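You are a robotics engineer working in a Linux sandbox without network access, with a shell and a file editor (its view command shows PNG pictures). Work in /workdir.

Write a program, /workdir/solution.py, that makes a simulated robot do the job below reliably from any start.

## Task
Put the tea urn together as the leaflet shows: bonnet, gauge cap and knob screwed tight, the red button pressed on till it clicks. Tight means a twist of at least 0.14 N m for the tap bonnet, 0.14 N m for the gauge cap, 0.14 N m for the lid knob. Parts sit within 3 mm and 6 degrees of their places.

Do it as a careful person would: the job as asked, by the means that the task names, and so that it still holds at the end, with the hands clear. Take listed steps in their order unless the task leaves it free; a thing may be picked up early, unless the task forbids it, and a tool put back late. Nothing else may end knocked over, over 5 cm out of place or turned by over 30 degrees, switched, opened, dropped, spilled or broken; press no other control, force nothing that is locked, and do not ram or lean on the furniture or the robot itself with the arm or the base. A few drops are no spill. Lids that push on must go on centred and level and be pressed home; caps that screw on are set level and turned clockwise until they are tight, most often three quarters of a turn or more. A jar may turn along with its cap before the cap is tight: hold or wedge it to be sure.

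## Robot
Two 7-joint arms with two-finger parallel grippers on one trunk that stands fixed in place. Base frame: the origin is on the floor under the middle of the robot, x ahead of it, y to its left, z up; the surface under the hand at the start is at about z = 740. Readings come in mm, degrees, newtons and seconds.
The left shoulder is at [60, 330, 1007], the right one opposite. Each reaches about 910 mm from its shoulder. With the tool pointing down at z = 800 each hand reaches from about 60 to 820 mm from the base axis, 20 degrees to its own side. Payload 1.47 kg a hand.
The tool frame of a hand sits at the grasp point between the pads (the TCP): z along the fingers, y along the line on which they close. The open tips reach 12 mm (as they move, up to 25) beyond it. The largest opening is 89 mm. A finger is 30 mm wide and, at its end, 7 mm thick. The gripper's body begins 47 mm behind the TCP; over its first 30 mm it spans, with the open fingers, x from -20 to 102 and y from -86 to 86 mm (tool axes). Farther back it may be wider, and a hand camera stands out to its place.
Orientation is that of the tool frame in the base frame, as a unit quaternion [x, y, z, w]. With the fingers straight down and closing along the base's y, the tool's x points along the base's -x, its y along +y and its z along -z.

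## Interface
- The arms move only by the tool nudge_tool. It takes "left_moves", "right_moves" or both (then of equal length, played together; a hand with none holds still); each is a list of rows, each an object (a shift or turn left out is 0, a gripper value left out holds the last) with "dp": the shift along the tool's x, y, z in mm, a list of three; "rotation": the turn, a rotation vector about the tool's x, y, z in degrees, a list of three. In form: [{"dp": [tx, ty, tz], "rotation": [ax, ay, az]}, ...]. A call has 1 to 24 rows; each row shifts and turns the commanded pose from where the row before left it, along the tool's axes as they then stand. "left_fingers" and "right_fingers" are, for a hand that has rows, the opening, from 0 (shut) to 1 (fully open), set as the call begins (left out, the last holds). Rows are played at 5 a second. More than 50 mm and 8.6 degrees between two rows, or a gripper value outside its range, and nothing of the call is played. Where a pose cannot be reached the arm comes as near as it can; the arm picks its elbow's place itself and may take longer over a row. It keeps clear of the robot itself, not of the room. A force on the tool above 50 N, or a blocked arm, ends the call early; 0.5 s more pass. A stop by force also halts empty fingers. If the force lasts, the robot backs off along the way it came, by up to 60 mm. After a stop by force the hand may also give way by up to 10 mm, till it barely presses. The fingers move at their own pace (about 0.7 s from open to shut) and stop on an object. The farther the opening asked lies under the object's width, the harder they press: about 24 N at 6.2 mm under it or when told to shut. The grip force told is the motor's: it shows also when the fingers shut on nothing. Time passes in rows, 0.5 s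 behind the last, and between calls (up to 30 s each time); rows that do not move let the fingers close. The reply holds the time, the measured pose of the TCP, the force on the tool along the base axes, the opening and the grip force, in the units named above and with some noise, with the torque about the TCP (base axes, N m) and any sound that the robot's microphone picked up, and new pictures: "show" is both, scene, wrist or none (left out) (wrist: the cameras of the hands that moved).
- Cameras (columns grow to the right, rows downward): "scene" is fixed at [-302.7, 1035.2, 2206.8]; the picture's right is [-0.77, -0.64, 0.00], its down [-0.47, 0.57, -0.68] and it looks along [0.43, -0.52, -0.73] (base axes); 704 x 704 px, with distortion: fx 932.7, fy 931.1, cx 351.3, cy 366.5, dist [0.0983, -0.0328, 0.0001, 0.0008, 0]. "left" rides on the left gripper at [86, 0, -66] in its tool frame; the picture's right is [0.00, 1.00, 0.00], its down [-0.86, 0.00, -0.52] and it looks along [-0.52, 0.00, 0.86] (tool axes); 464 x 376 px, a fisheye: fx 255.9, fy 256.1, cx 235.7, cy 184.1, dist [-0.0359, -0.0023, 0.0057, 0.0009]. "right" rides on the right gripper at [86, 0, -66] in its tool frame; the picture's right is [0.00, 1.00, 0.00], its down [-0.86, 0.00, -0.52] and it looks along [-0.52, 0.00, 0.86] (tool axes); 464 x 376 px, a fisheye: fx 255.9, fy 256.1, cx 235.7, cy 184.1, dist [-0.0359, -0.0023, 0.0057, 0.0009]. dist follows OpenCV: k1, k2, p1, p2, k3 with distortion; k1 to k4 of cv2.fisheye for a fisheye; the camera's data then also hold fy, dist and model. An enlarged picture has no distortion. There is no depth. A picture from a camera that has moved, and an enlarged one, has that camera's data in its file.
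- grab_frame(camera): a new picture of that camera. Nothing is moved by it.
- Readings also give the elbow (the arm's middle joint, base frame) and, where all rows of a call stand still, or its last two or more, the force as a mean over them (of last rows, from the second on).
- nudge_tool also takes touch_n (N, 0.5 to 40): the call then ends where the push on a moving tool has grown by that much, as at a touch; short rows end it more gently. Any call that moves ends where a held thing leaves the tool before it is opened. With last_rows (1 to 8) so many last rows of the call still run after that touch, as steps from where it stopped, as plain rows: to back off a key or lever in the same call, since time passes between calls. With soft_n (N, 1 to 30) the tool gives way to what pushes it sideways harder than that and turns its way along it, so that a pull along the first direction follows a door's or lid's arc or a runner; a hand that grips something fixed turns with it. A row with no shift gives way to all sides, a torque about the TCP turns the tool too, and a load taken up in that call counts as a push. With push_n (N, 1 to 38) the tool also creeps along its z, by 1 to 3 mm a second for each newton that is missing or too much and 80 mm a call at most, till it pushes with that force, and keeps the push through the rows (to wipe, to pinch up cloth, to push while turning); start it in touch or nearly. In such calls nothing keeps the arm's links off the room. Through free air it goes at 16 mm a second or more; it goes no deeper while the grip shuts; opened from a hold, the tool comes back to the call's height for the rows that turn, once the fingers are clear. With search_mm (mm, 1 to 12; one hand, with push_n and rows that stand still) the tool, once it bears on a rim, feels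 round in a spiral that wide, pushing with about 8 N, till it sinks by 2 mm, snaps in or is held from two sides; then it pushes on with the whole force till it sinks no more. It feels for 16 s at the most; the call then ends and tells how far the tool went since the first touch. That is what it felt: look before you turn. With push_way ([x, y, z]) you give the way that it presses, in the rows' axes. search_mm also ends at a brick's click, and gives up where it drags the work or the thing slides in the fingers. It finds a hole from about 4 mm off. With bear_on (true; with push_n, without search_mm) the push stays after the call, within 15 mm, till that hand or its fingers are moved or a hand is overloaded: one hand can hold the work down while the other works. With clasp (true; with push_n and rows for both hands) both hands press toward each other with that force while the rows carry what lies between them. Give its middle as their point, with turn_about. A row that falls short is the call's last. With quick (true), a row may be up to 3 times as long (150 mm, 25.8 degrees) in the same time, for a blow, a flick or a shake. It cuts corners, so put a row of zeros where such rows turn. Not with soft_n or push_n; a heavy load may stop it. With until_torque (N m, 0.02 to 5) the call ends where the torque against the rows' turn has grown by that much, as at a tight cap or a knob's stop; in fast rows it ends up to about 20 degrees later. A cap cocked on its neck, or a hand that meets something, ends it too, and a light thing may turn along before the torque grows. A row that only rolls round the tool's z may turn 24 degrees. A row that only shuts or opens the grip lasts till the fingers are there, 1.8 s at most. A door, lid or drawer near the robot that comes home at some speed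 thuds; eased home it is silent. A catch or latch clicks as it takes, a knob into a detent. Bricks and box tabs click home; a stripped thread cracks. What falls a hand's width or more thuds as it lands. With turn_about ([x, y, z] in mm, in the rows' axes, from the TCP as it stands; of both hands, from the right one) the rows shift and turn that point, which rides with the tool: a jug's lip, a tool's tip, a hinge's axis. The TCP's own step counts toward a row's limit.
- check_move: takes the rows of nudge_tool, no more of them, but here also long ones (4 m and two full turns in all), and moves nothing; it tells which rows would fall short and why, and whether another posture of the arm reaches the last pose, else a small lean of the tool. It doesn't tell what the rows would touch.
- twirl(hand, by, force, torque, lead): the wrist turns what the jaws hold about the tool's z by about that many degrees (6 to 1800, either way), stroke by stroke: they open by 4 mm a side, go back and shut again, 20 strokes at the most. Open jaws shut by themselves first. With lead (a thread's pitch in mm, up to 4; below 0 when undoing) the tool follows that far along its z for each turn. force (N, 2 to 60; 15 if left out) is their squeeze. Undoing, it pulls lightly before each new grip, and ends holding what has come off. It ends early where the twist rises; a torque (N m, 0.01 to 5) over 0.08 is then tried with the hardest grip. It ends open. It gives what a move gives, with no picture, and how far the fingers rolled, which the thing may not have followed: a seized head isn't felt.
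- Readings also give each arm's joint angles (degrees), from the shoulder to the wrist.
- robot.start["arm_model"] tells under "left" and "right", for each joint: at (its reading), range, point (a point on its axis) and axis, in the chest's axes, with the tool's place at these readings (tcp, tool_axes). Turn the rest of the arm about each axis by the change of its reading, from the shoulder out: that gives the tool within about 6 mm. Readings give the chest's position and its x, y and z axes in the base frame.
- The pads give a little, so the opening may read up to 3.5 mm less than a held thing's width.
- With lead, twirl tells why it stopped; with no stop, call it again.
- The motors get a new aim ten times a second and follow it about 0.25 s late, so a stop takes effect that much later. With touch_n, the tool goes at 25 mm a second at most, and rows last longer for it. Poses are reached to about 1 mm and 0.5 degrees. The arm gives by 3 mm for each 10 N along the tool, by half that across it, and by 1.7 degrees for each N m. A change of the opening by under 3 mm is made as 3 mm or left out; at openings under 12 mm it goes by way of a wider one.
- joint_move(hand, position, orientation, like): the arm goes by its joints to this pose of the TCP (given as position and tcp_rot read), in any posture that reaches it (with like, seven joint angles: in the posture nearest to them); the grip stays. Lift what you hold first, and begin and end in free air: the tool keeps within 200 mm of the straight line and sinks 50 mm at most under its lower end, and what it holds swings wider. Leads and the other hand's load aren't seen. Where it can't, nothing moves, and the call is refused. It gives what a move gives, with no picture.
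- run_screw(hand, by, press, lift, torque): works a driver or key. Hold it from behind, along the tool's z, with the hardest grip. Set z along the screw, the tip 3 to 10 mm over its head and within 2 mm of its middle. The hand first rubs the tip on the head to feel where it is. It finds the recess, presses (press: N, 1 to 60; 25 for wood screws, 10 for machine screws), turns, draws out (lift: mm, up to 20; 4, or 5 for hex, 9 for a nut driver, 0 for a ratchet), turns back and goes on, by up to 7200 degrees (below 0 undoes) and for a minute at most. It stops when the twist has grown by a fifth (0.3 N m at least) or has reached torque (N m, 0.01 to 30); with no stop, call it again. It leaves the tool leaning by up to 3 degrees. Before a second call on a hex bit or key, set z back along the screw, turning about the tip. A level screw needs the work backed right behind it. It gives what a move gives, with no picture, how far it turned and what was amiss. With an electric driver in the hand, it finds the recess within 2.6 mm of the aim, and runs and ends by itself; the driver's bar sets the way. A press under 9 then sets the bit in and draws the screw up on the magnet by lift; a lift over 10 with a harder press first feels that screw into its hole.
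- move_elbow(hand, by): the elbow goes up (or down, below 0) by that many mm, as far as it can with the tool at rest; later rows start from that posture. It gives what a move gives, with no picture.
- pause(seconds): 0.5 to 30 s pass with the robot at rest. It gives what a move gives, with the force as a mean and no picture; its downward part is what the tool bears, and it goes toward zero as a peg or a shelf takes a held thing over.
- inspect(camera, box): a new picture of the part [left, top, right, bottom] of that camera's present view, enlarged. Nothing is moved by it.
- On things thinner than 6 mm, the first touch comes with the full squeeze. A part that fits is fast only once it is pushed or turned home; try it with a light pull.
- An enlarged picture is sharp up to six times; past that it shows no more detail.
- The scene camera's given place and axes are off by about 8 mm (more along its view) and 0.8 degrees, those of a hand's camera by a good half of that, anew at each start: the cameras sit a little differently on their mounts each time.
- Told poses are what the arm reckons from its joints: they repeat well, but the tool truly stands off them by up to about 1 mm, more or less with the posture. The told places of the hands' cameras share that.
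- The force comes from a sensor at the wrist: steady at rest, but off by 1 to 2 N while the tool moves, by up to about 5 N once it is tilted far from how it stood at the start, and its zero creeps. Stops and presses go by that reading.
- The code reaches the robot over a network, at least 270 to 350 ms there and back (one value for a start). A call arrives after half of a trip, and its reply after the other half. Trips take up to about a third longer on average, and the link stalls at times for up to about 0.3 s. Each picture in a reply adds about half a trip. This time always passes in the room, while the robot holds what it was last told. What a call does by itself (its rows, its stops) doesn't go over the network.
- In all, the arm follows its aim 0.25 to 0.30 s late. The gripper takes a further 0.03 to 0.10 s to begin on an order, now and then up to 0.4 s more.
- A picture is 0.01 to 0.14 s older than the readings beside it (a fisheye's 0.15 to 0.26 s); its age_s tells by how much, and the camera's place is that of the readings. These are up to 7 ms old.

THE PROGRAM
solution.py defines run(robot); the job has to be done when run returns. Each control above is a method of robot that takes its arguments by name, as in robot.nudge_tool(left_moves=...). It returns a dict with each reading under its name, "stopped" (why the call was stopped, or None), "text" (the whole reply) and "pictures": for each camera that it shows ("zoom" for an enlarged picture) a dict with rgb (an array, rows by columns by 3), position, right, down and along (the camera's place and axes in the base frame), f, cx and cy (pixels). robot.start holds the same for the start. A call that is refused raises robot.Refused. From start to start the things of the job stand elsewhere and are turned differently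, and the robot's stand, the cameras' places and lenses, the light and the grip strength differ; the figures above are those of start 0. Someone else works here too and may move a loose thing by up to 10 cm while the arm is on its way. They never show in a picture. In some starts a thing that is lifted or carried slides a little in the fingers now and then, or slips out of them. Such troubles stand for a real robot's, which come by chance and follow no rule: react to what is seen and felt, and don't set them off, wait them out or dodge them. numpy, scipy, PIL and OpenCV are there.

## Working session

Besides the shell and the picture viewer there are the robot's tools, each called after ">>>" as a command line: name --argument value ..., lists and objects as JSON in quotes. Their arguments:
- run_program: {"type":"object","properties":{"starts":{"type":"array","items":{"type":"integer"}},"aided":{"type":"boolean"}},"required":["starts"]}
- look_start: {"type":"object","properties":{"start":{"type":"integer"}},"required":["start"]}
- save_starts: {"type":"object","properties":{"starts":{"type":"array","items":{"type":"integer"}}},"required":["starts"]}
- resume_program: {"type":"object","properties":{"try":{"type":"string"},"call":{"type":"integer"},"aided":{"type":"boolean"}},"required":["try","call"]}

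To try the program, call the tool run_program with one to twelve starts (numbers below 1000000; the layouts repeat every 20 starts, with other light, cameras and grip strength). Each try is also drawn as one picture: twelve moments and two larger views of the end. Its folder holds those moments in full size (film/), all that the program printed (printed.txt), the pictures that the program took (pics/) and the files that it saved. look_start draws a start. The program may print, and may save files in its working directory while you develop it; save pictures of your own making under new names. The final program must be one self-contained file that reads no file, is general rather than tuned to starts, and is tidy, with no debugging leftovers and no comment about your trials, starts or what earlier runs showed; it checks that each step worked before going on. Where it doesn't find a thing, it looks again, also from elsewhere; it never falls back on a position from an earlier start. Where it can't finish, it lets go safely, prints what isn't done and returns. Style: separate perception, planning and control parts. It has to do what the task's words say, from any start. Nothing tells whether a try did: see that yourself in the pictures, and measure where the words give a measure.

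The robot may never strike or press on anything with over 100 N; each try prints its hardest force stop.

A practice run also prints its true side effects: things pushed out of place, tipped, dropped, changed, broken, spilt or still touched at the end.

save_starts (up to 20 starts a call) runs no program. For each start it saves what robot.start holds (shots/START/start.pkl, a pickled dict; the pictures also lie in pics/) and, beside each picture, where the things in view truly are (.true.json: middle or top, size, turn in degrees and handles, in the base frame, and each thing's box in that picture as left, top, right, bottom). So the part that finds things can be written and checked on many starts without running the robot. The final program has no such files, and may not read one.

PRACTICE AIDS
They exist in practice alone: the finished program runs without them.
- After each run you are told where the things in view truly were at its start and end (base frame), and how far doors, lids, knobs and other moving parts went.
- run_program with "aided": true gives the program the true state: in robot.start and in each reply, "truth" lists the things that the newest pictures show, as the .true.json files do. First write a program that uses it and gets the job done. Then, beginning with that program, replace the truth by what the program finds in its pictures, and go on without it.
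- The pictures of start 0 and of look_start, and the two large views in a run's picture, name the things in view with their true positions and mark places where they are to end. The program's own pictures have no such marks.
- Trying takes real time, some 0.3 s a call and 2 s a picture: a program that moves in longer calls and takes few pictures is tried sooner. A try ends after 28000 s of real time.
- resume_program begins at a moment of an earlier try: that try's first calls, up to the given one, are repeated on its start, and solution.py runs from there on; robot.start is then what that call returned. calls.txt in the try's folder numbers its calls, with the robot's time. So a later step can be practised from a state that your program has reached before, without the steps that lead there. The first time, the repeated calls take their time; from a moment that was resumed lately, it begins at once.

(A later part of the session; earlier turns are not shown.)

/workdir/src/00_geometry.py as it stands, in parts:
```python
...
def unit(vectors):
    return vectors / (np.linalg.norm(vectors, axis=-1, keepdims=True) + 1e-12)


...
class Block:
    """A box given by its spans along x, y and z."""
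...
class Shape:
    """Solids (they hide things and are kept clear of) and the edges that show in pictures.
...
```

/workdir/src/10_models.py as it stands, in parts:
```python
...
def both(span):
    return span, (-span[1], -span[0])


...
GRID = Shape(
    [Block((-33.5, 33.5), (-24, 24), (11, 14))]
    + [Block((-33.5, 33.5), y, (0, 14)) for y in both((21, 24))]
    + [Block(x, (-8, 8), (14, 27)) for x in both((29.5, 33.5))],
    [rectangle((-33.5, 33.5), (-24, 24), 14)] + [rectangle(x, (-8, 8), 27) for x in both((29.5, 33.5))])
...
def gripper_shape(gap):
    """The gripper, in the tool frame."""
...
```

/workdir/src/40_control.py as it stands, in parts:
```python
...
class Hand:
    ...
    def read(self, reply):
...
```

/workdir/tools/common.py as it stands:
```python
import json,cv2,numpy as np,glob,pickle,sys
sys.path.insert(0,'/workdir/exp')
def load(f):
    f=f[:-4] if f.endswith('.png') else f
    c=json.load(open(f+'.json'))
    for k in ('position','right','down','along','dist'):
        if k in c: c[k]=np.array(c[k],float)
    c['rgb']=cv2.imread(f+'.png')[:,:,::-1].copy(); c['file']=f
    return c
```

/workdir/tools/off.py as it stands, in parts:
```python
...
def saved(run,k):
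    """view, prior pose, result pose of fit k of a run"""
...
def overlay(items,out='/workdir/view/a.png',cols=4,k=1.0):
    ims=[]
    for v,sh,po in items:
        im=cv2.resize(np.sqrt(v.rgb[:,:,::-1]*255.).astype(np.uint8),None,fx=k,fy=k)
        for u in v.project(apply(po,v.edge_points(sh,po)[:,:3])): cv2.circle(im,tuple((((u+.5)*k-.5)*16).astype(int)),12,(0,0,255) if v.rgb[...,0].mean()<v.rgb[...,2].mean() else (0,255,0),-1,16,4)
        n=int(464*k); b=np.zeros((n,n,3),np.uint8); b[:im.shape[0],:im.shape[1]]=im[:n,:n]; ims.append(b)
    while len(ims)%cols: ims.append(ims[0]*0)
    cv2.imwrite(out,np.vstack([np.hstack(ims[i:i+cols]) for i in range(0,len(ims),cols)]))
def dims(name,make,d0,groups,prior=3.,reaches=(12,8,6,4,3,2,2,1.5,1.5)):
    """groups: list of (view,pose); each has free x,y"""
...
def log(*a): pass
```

```bash
cd /workdir && for s in 25 33; do echo == $s; grep -E '^(=== state|   gate|   inhand|   fit|   held|   TRUTH hover|plan)' runs/019_start$s/log.txt | awk '/state.*tap plunger/{p=1} /state.*pump stem/{p=0} p' | grep -vE '^   fit.*|^=== ' | sed 's/   gate/g/; s/True/T/' | cut -c1-120 | tr -s ' ' | head -75; done
```

```text
== 25
plan tap plunger left pitch 10 yaw 30 -> 25 risk 5 cost 13 spot None
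 inhand tap plunger 0.90 0.86 [-0.05 0.17 -1.27] [0.32 0.07 0. ]
 TRUTH hover tap plunger [319.0, 50.0, 923.0] z [900.0, 946.0] tilt 0 yaw 145.0 age 0
 held [319.65 49.67 923.01] tilt 0.8
g 145.0 (0, 0) T [320.3 49.63 121.93] [ 0.5 -0.2 -0.1]
plan tap spring right pitch 10 yaw -150 -> -25 risk 3 cost 11 spot None
 inhand tap spring 0.23 0.26 [ 1.11 0.14 -0.48] [ 0.14 -0.55 0. ]
 TRUTH hover tap spring [320.0, 50.0, 937.0] z [930.0, 944.0] tilt 1 yaw -135.0 age 0
 held [320.73 49.3 936.86] tilt 0.2
g 168.0 (0, 0) False [320.13 50.25 141.81] [0.1 0.2 0.3]
plan tap bonnet right pitch 10 yaw 90 -> -10 risk 4 cost 18 spot None
g 8.0 (0, 0) T [721. -72.24 -0.1 ] [0.3 0.4 0.4]
plan tap bonnet right pitch 10 yaw 90 -> -10 risk 4 cost 18 spot None
g 8.0 (0, 0) T [721.04 -71.9 0.1 ] [0.4 0.4 0.4]
plan tap bonnet right pitch 18 yaw 90 -> -25 risk 5 cost 22 spot None
plan tap bonnet right pitch 18 yaw 45 -> -25 risk 5 cost 22 spot None
g 8.0 (0, 0) T [777.09 -61.07 -0.1 ] [0.4 0.3 0.6]
plan tap bonnet right pitch 18 yaw 45 -> -25 risk 5 cost 22 spot None
g 8.0 (0, 0) T [778.9 -59.84 -0.4 ] [0.3 0.2 0.7]
plan tap bonnet right pitch 18 yaw 0 -> -25 risk 6 cost 23 spot None
 inhand tap bonnet 0.61 0.58 [ 2.92 0.06 -1.44] [ 0. -2.24 0. ]
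 TRUTH hover tap bonnet [320.0, 51.0, 923.0] z [915.0, 931.0] tilt 1 yaw 4.0 age 0
 held [320.84 50.72 923.17] tilt 0.2
g 156.0 (0, 0) False [320.4 50.65 147.61] [0.1 0.4 0.1]
g 145.0 (0, 0) T [321.5 50.45 144.81] [0.2 0.4 0.5]
g 145.0 (-1, 0) T [320.7 51.15 144.91] [0.4 0.3 0.4]
g 145.0 (1, 0) T [322.3 49.55 144.91] [-0.1 0.2 0.4]
g 145.0 (-0.5, -0.9) T [320.71 50.01 141.71] [ 0. -0.3 0. ]
plan red tap button left pitch 10 yaw -180 -> 10 risk 5 cost 13 spot None
 inhand red tap button 0.74 0.76 [ 0.14 -0.1 -0.07] [-0.14 -0.59 -0. ]
 TRUTH hover red tap button [321.0, 51.0, 931.0] z [924.0, 939.0] tilt 0 yaw 175.0 age 0
 held [320.18 50.28 931.59] tilt 0.6
g 168.0 (0, 0) T [319.78 48.6 160.38] [ 1.1 -0.6 0.5]
plan gauge tube right pitch 0 yaw -180 -> -140 risk 2 cost 4 spot None
 inhand gauge tube 0.76 0.77 [ 1.52 -0.15 -1.01] [-0.17 -0.19 -0. ]
 TRUTH hover gauge tube [460.0, -60.0, 1091.0] z [1014.0, 1169.0] tilt 0 yaw -77.0 age 0
 held [ 459.84 -60.28 1091.33] tilt 0.6
g 256.0 (0, 0) False [460.14 -59.64 128.64] [-0.2 0.3 0.3]
g 125.0 (0, 0) False [460.02 -59.85 119.23] [-0.2 0.2 0.1]
plan gauge cap right pitch 0 yaw -165 -> -140 risk 2 cost 4 spot None
 inhand gauge cap 0.75 0.50 [ 2.28 0.06 -0.96] [-0.11 -0.22 -0. ]
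 TRUTH hover gauge cap [460.0, -61.0, 1028.0] z [1014.0, 1043.0] tilt 1 yaw -103.0 age 0
 held [ 459.45 -61.38 1028.25] tilt 0.2
g 256.4 (0, 0) T [459.77 -60.9 253.65] [-0.4 0.3 0.3]
== 33
plan tap plunger left pitch 10 yaw -90 -> 25 risk 5 cost 13 spot None
 inhand tap plunger 0.75 0.82 [ 0.43 0.02 -0.44] [ 0.05 -0.4 0. ]
 TRUTH hover tap plunger [419.0, -50.0, 924.0] z [901.0, 947.0] tilt 0 yaw -3.0 age 0
 held [418.77 -49.37 923.57] tilt 1.0
g 145.0 (0, 0) T [419.39 -49.55 136.77] [ 1. -0.7 -0.4]
g 8.0 (0, 0) T [468.54 73.89 0.57] [-0.2 0.1 0.6]
plan tap plunger left pitch 10 yaw -90 -> 25 risk 5 cost 13 spot None
 inhand tap plunger 0.82 0.87 [ 0.53 -0.22 -1.14] [-0.32 0.78 0. ]
 TRUTH hover tap plunger [419.0, -51.0, 924.0] z [901.0, 947.0] tilt 0 yaw -5.0 age 0
 held [418.74 -50.2 923.68] tilt 0.9
g 145.0 (0, 0) T [419.32 -49.47 121.78] [ 0.9 -0.5 0.6]
plan tap spring right pitch 10 yaw -165 -> -25 risk 3 cost 12 spot None
 inhand tap spring 0.82 0.82 [ 1.22 0.06 -0.27] [ 0.08 1.11 -0. ]
 TRUTH hover tap spring [420.0, -50.0, 937.0] z [930.0, 944.0] tilt 1 yaw -51.0 age 0
 held [420.64 -50.48 936.77] tilt 0.2
g 168.0 (0, 0) False [419.25 -50.65 142.02] [ 0. -0.4 -0.1]
plan tap bonnet left pitch 24 yaw 110 -> -105 risk 30 cost 54 spot [320. 120. 740.]
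plan tap bonnet left pitch 24 yaw 110 -> -105 risk 30 cost 53 spot [320. 120. 740.]
plan tap bonnet left pitch 24 yaw -70 -> 135 risk 30 cost 49 spot [320. 120. 740.]
g 8.0 (0, 0) T [320.25 120.39 0.8 ] [-0.4 -0.8 0.2]
plan tap bonnet left pitch 18 yaw 135 -> 25 risk 2 cost 19 spot None
 inhand tap bonnet 0.84 0.87 [ 2.2 -0.09 0.28] [ 0.04 -1.18 0. ]
 TRUTH hover tap bonnet [421.0, -49.0, 923.0] z [915.0, 931.0] tilt 0 yaw 29.0 age 0
 held [420.89 -48.9 922.44] tilt 0.9
g 156.0 (0, 0) False [419.22 -49.91 147.96] [-0.2 -0.7 -0.3]
g 145.0 (0, 0) T [419.62 -50.11 144.46] [-0.4 -0.6 0.1]
g 145.0 (-1, 0) T [418.72 -50.71 144.76] [-0.2 -0.6 0.5]
g 145.0 (1, 0) T [420.86 -49.02 144.55] [ 0.1 -0.6 0.2]
g 145.0 (-0.5, -0.9) T [419.42 -51.11 144.76] [ 0.3 -0.6 0.4]
g 145.0 (0.5, 0.9) T [419.46 -49.02 141.25] [-0.3 -1.3 0.4]
plan red tap button right pitch 10 yaw 165 -> -10 risk 2 cost 10 spot None
 inhand red tap button 0.78 0.72 [-0.22 0.14 0.3 ] [ 0.14 -0.36 0. ]
 TRUTH hover red tap button [421.0, -50.0, 930.0] z [923.0, 937.0] tilt 1 yaw -38.0 age 0
 held [419.63 -49.75 929.36] tilt 0.5
g 168.0 (0, 0) T [419.31 -48.57 159.76] [-0.6 -0.4 0.4]
plan gauge tube right pitch 0 yaw 165 -> -160 risk 6 cost 8 spot None
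 inhand gauge tube 0.82 0.78 [0.39 0.52 1.9 ] [ 0.16 -0.8 0. ]
 TRUTH hover gauge tube [561.0, -160.0, 1091.0] z [1013.0, 1168.0] tilt 0 yaw -23.0 age 0
 held [ 559.94 -160.47 1090.25] tilt 0.1
g 256.0 (0, 0) False [ 560.16 -160.14 127.65] [-0.5 -0.4 -0.2]
g 125.0 (0, 0) False [ 559.86 -159.94 119.25] [-0.5 -0.2 -0.8]
plan gauge cap right pitch 0 yaw -165 -> -160 risk 7 cost 9 spot None
 inhand gauge cap 0.71 0.59 [1.32 0.3 0.23] [ 0.14 -1.52 0. ]
 TRUTH hover gauge cap [559.0, -161.0, 1029.0] z [1015.0, 1043.0] tilt 0 yaw 127.0 age 0
 held [ 557.56 -161.28 1029.04] tilt 0.5
g 256.4 (0, 0) T [ 559.48 -160.03 256.13] [-1. -0.5 0.1]
g 256.4 (-1, 0) T [ 560.47 -159.29 255.92] [-0.5 -0.8 0.4]
g 256.4 (1, 0) T [ 558.35 -160.42 255.72] [-0.3 0. 0.1]
g 256.4 (-0.5, -0.9) T [ 559.75 -158.72 255.92] [-0.5 -0.5 0.1]
g 256.4 (0.5, 0.9) T [ 559.28 -161.53 255.83] [-0.8 -0.6 0.4]
g 256.4 (-0.5, 0.9) T [ 559.98 -160.73 255.83] [-0.8 -0.4 0.1]
g 256.4 (0.5, -0.9) T [ 558.58 -159.03 256.03] [-0.8 0.1 0.3]
g 256.4 (-2, 0) T [ 561.08 -159.63 256.03] [-0.9 -0.5 0.2]
g 256.4 (2, 0) T [ 557.55 -160.42 255.92] [-0.7 -0.4 0. ]
g 256.4 (1.5, 0.9) T [ 558.45 -161.52 255.92] [-1.1 -0.4 0.2]
g 256.4 (-1.5, -0.9) T [ 560.28 -158.43 256.03] [-0.7 -0.5 0.3]
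g 256.4 (1.5, -0.9) T [ 557.65 -159.22 255.82] [-0.5 -0.4 0.5]
g 256.4 (-1.5, 0.9) T [ 560.78 -160.73 255.93] [-0.5 -0.5 0.2]
g 256.4 (0, 1.8) T [ 559.98 -162.33 256.03] [-0.8 -0.3 0.3]
g 256.4 (0, -1.8) T [ 558.65 -158.12 256.02] [-0.9 -0.3 0.1]
g 8.0 (0, 0) T [ 627.03 -214.97 -0.17] [-0.4 -0.6 -0.4]
plan gauge cap right pitch 0 yaw -165 -> -160 risk 8 cost 10 spot None
 inhand gauge cap 0.56 0.70 [0.58 0.2 0.45] [-0.08 -1.79 -0. ]
 TRUTH hover gauge cap [559.0, -160.0, 1029.0] z [1015.0, 1043.0] tilt 0 yaw 126.0 age 0
 held [ 558.16 -160.43 1028.74] tilt 1.9
g 256.4 (0, 0) T [ 559.28 -159.43 256.43] [-1. -0.2 0.3]
g 256.4 (-1, 0) T [ 560.88 -159.43 256.63] [-0.7 -0.3 0.5]
g 256.4 (1, 0) T [ 558.89 -160.3 253.73] [-0.3 -0.8 -0.2]
```

```bash
cd /workdir && grep -h -B4 -A4 'inhand drip grid' runs/019_start{20,25,33,23}/log.txt | grep -E 'fit|inhand|TRUTH|held' | cut -c1-130 | tr -s ' ' | head -24; cat > /tmp/a.py <<'E'
exec(open('/workdir/tools/off.py').read())
import re
items=[]
for r in ('019_start20','019_start25','019_start33'):
    L=open(f'/workdir/runs/{r}/log.txt').read().split('\n'); i=[i for i,l in enumerate(L) if 'inhand drip grid' in l][0]
    k=int(L[i-3].split()[1]); v,pose,out=saved(r,k); items.append((v,GRID,out)); print(r,k)
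overlay(items,cols=3,k=1.4)
E
python3 /tmp/a.py
```

```text
 fit 18 at [391.14 50.08 794.08] d [ 0.56 -0.02 -0.32] [ 0.21 0.66 -0.07] sup 0.64
 fit 19 at [386.93 50.12 792.97] d [-3.65 0. -1.42] [-0. 5.01 0. ] sup 0.62
 fit 20 at [387.41 50.36 792.68] d [ 0.5 0.25 -0.24] [ 0.45 0.12 -0.37] sup 0.79
 inhand drip grid 0.64 0.79 [-3.18 0.25 -1.7 ] [ 0.44 5.14 -0.39]
 fit 21 at [416.61 50.21 746. ] d [-2.79 -0.15 0. ] [ 0. 0. -0.] sup 0.77
 TRUTH hover drip grid [391.0, 50.0, 806.0] z [790.0, 822.0] tilt 5 yaw 90.0 age 0
 held [388.58 50.28 806.13] tilt 5.0
 fit 8 at [290.14 50.25 794.24] d [0.33 0.01 0.22] [ 0.14 -0.57 0.03] sup 0.66
 fit 9 at [290.44 50.24 793.89] d [ 0.63 0. -0.13] [-0. 0.69 0. ] sup 0.91
 fit 10 at [290.35 50.28 793.9 ] d [-0.09 0.04 0.01] [ 0.16 0.04 -0. ] sup 0.91
 inhand drip grid 0.66 0.91 [ 0.54 0.04 -0.12] [ 0.16 0.73 -0. ]
 fit 11 at [316.86 49.2 746. ] d [-2.83 -0.85 0. ] [0. 0. 0.] sup 0.63
 TRUTH hover drip grid [291.0, 51.0, 808.0] z [794.0, 821.0] tilt 0 yaw 90.0 age 0
 held [290.52 50.28 807.4 ] tilt 0.7
 fit 9 at [390.14 -49.61 794.89] d [0.08 0.08 0.52] [ 0.11 -0.54 -0.12] sup 0.62
 fit 10 at [387.61 -49.68 794.84] d [-2.45 0. 0.48] [0. 1.13 0. ] sup 0.69
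 fit 11 at [388.71 -49.59 794.98] d [1.09 0.09 0.15] [ 0.12 -0.9 -0.04] sup 0.81
 inhand drip grid 0.62 0.81 [-1.35 0.09 0.62] [ 0.12 0.23 -0.04]
 fit 12 at [419.31 -50.38 746. ] d [-0.22 -0.76 0. ] [ 0. 0. -0.] sup 0.86
 TRUTH hover drip grid [391.0, -50.0, 808.0] z [795.0, 822.0] tilt 0 yaw -90.0 age 0
 held [388.74 -49.66 808.48] tilt 0.3
019_start20 18
019_start25 8
019_start33 9
```

View /workdir/view/a.png

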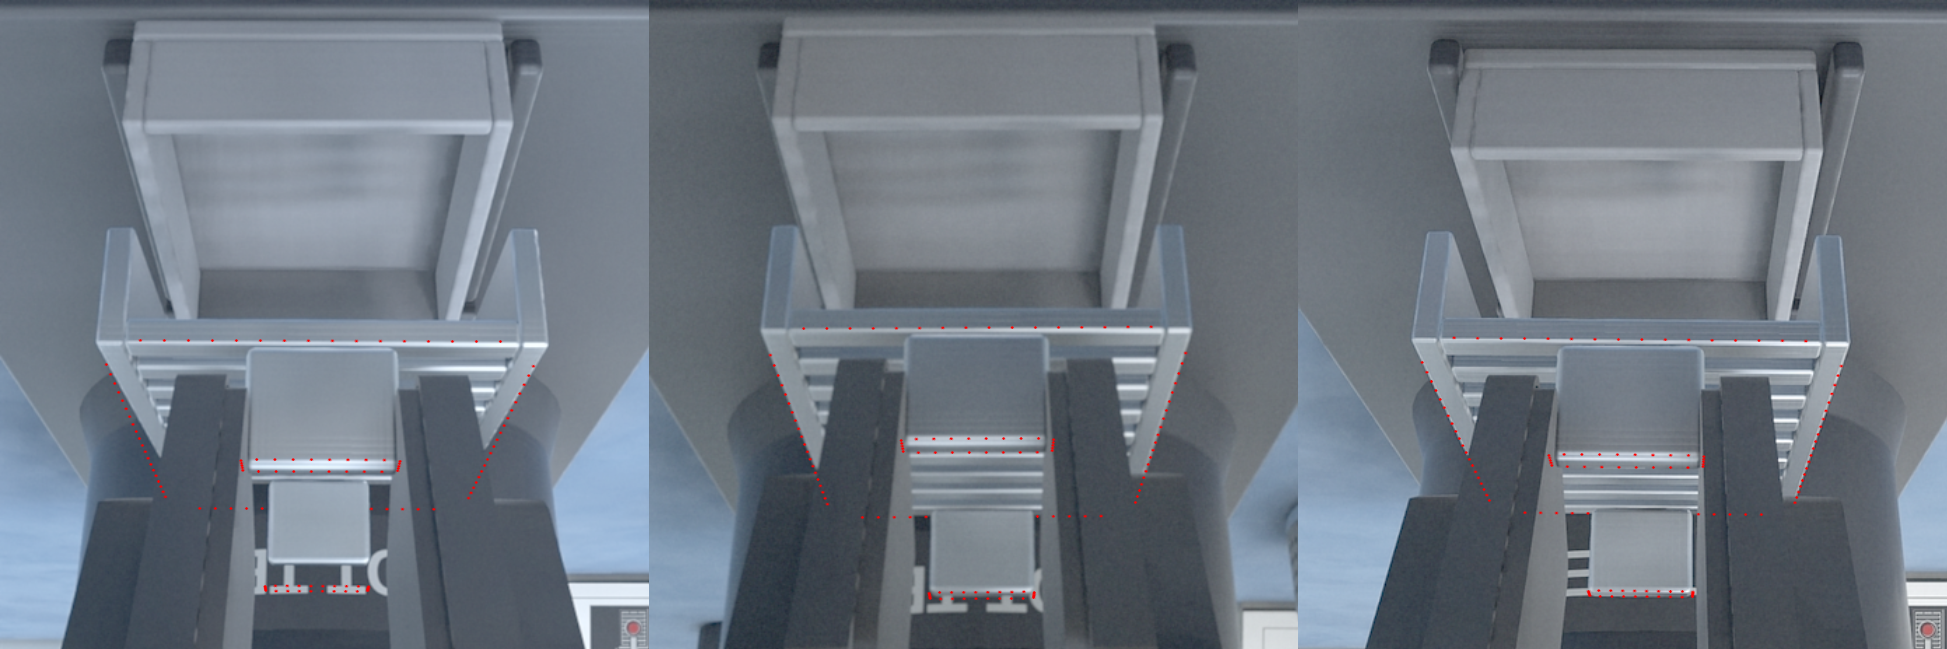

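```bash
cd /workdir && cat > /tmp/a.py <<'E'
exec(open('/workdir/tools/off.py').read())
groups=[]
for r,k in (('019_start25',8),('019_start33',9)):
    v,pose,out=saved(r,k); v.blockers=[(gripper_shape(15),v.tool)]; groups.append((v,out))
def make(w,wi,zb,zl,zt,tw,th):
    L=33.5
    sol=[Block((-L,L),(-w,w),(zl,zt))]+[Block((-L,L),y,(zb,zt)) for y in both((wi,w))]+[Block(x,(-tw,tw),(zt,th)) for x in both((29.5,L))]
    seg=lambda a,b,n:np.hstack([np.array(a)+np.linspace(.1,.9,n)[:,None]*(np.array(b)-a),np.tile(unit(np.array(b,float)-a),(n,1))])
    e=[seg((-L,-w,zt),(-L,w,zt),14),seg((-L,-wi,zl),(-L,wi,zl),14)]
    for s in (1,-1):
        e+=[seg((-L,s*w,zt),(L,s*w,zt),18),seg((-L,s*w,zb),(-L,s*w,zt),8),seg((-L,s*wi,zb),(-L,s*wi,zl),8),seg((-L,s*w,zb),(-L,s*wi,zb),4),seg((-L,s*wi,zb),(0,s*wi,zb),8)]
        for x in (-L,29.5): e+=[seg((x,s*tw,zt),(x,s*tw,th),7)]
    for x in (-L,-29.5,29.5,L): e+=[seg((x,-tw,th),(x,tw,th),8)]
    return Shape(sol,e)
items=dims('grid',make,dict(w=24,wi=21,zb=0,zl=11,zt=14,tw=7.6,th=27),groups,prior=1.,reaches=(5,4,3,3,2,2,1.5,1.5))
overlay(items,cols=2,k=1.8)
E
python3 /tmp/a.py
```

```text
grid w=23.65 wi=20.92 zb=1.53 zl=12.26 zt=14.74 tw=7.79 th=27.23 sup 0.80 [array([288.72,  50.2 , 794.23]), array([388.52, -49.45, 794.87])]
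```

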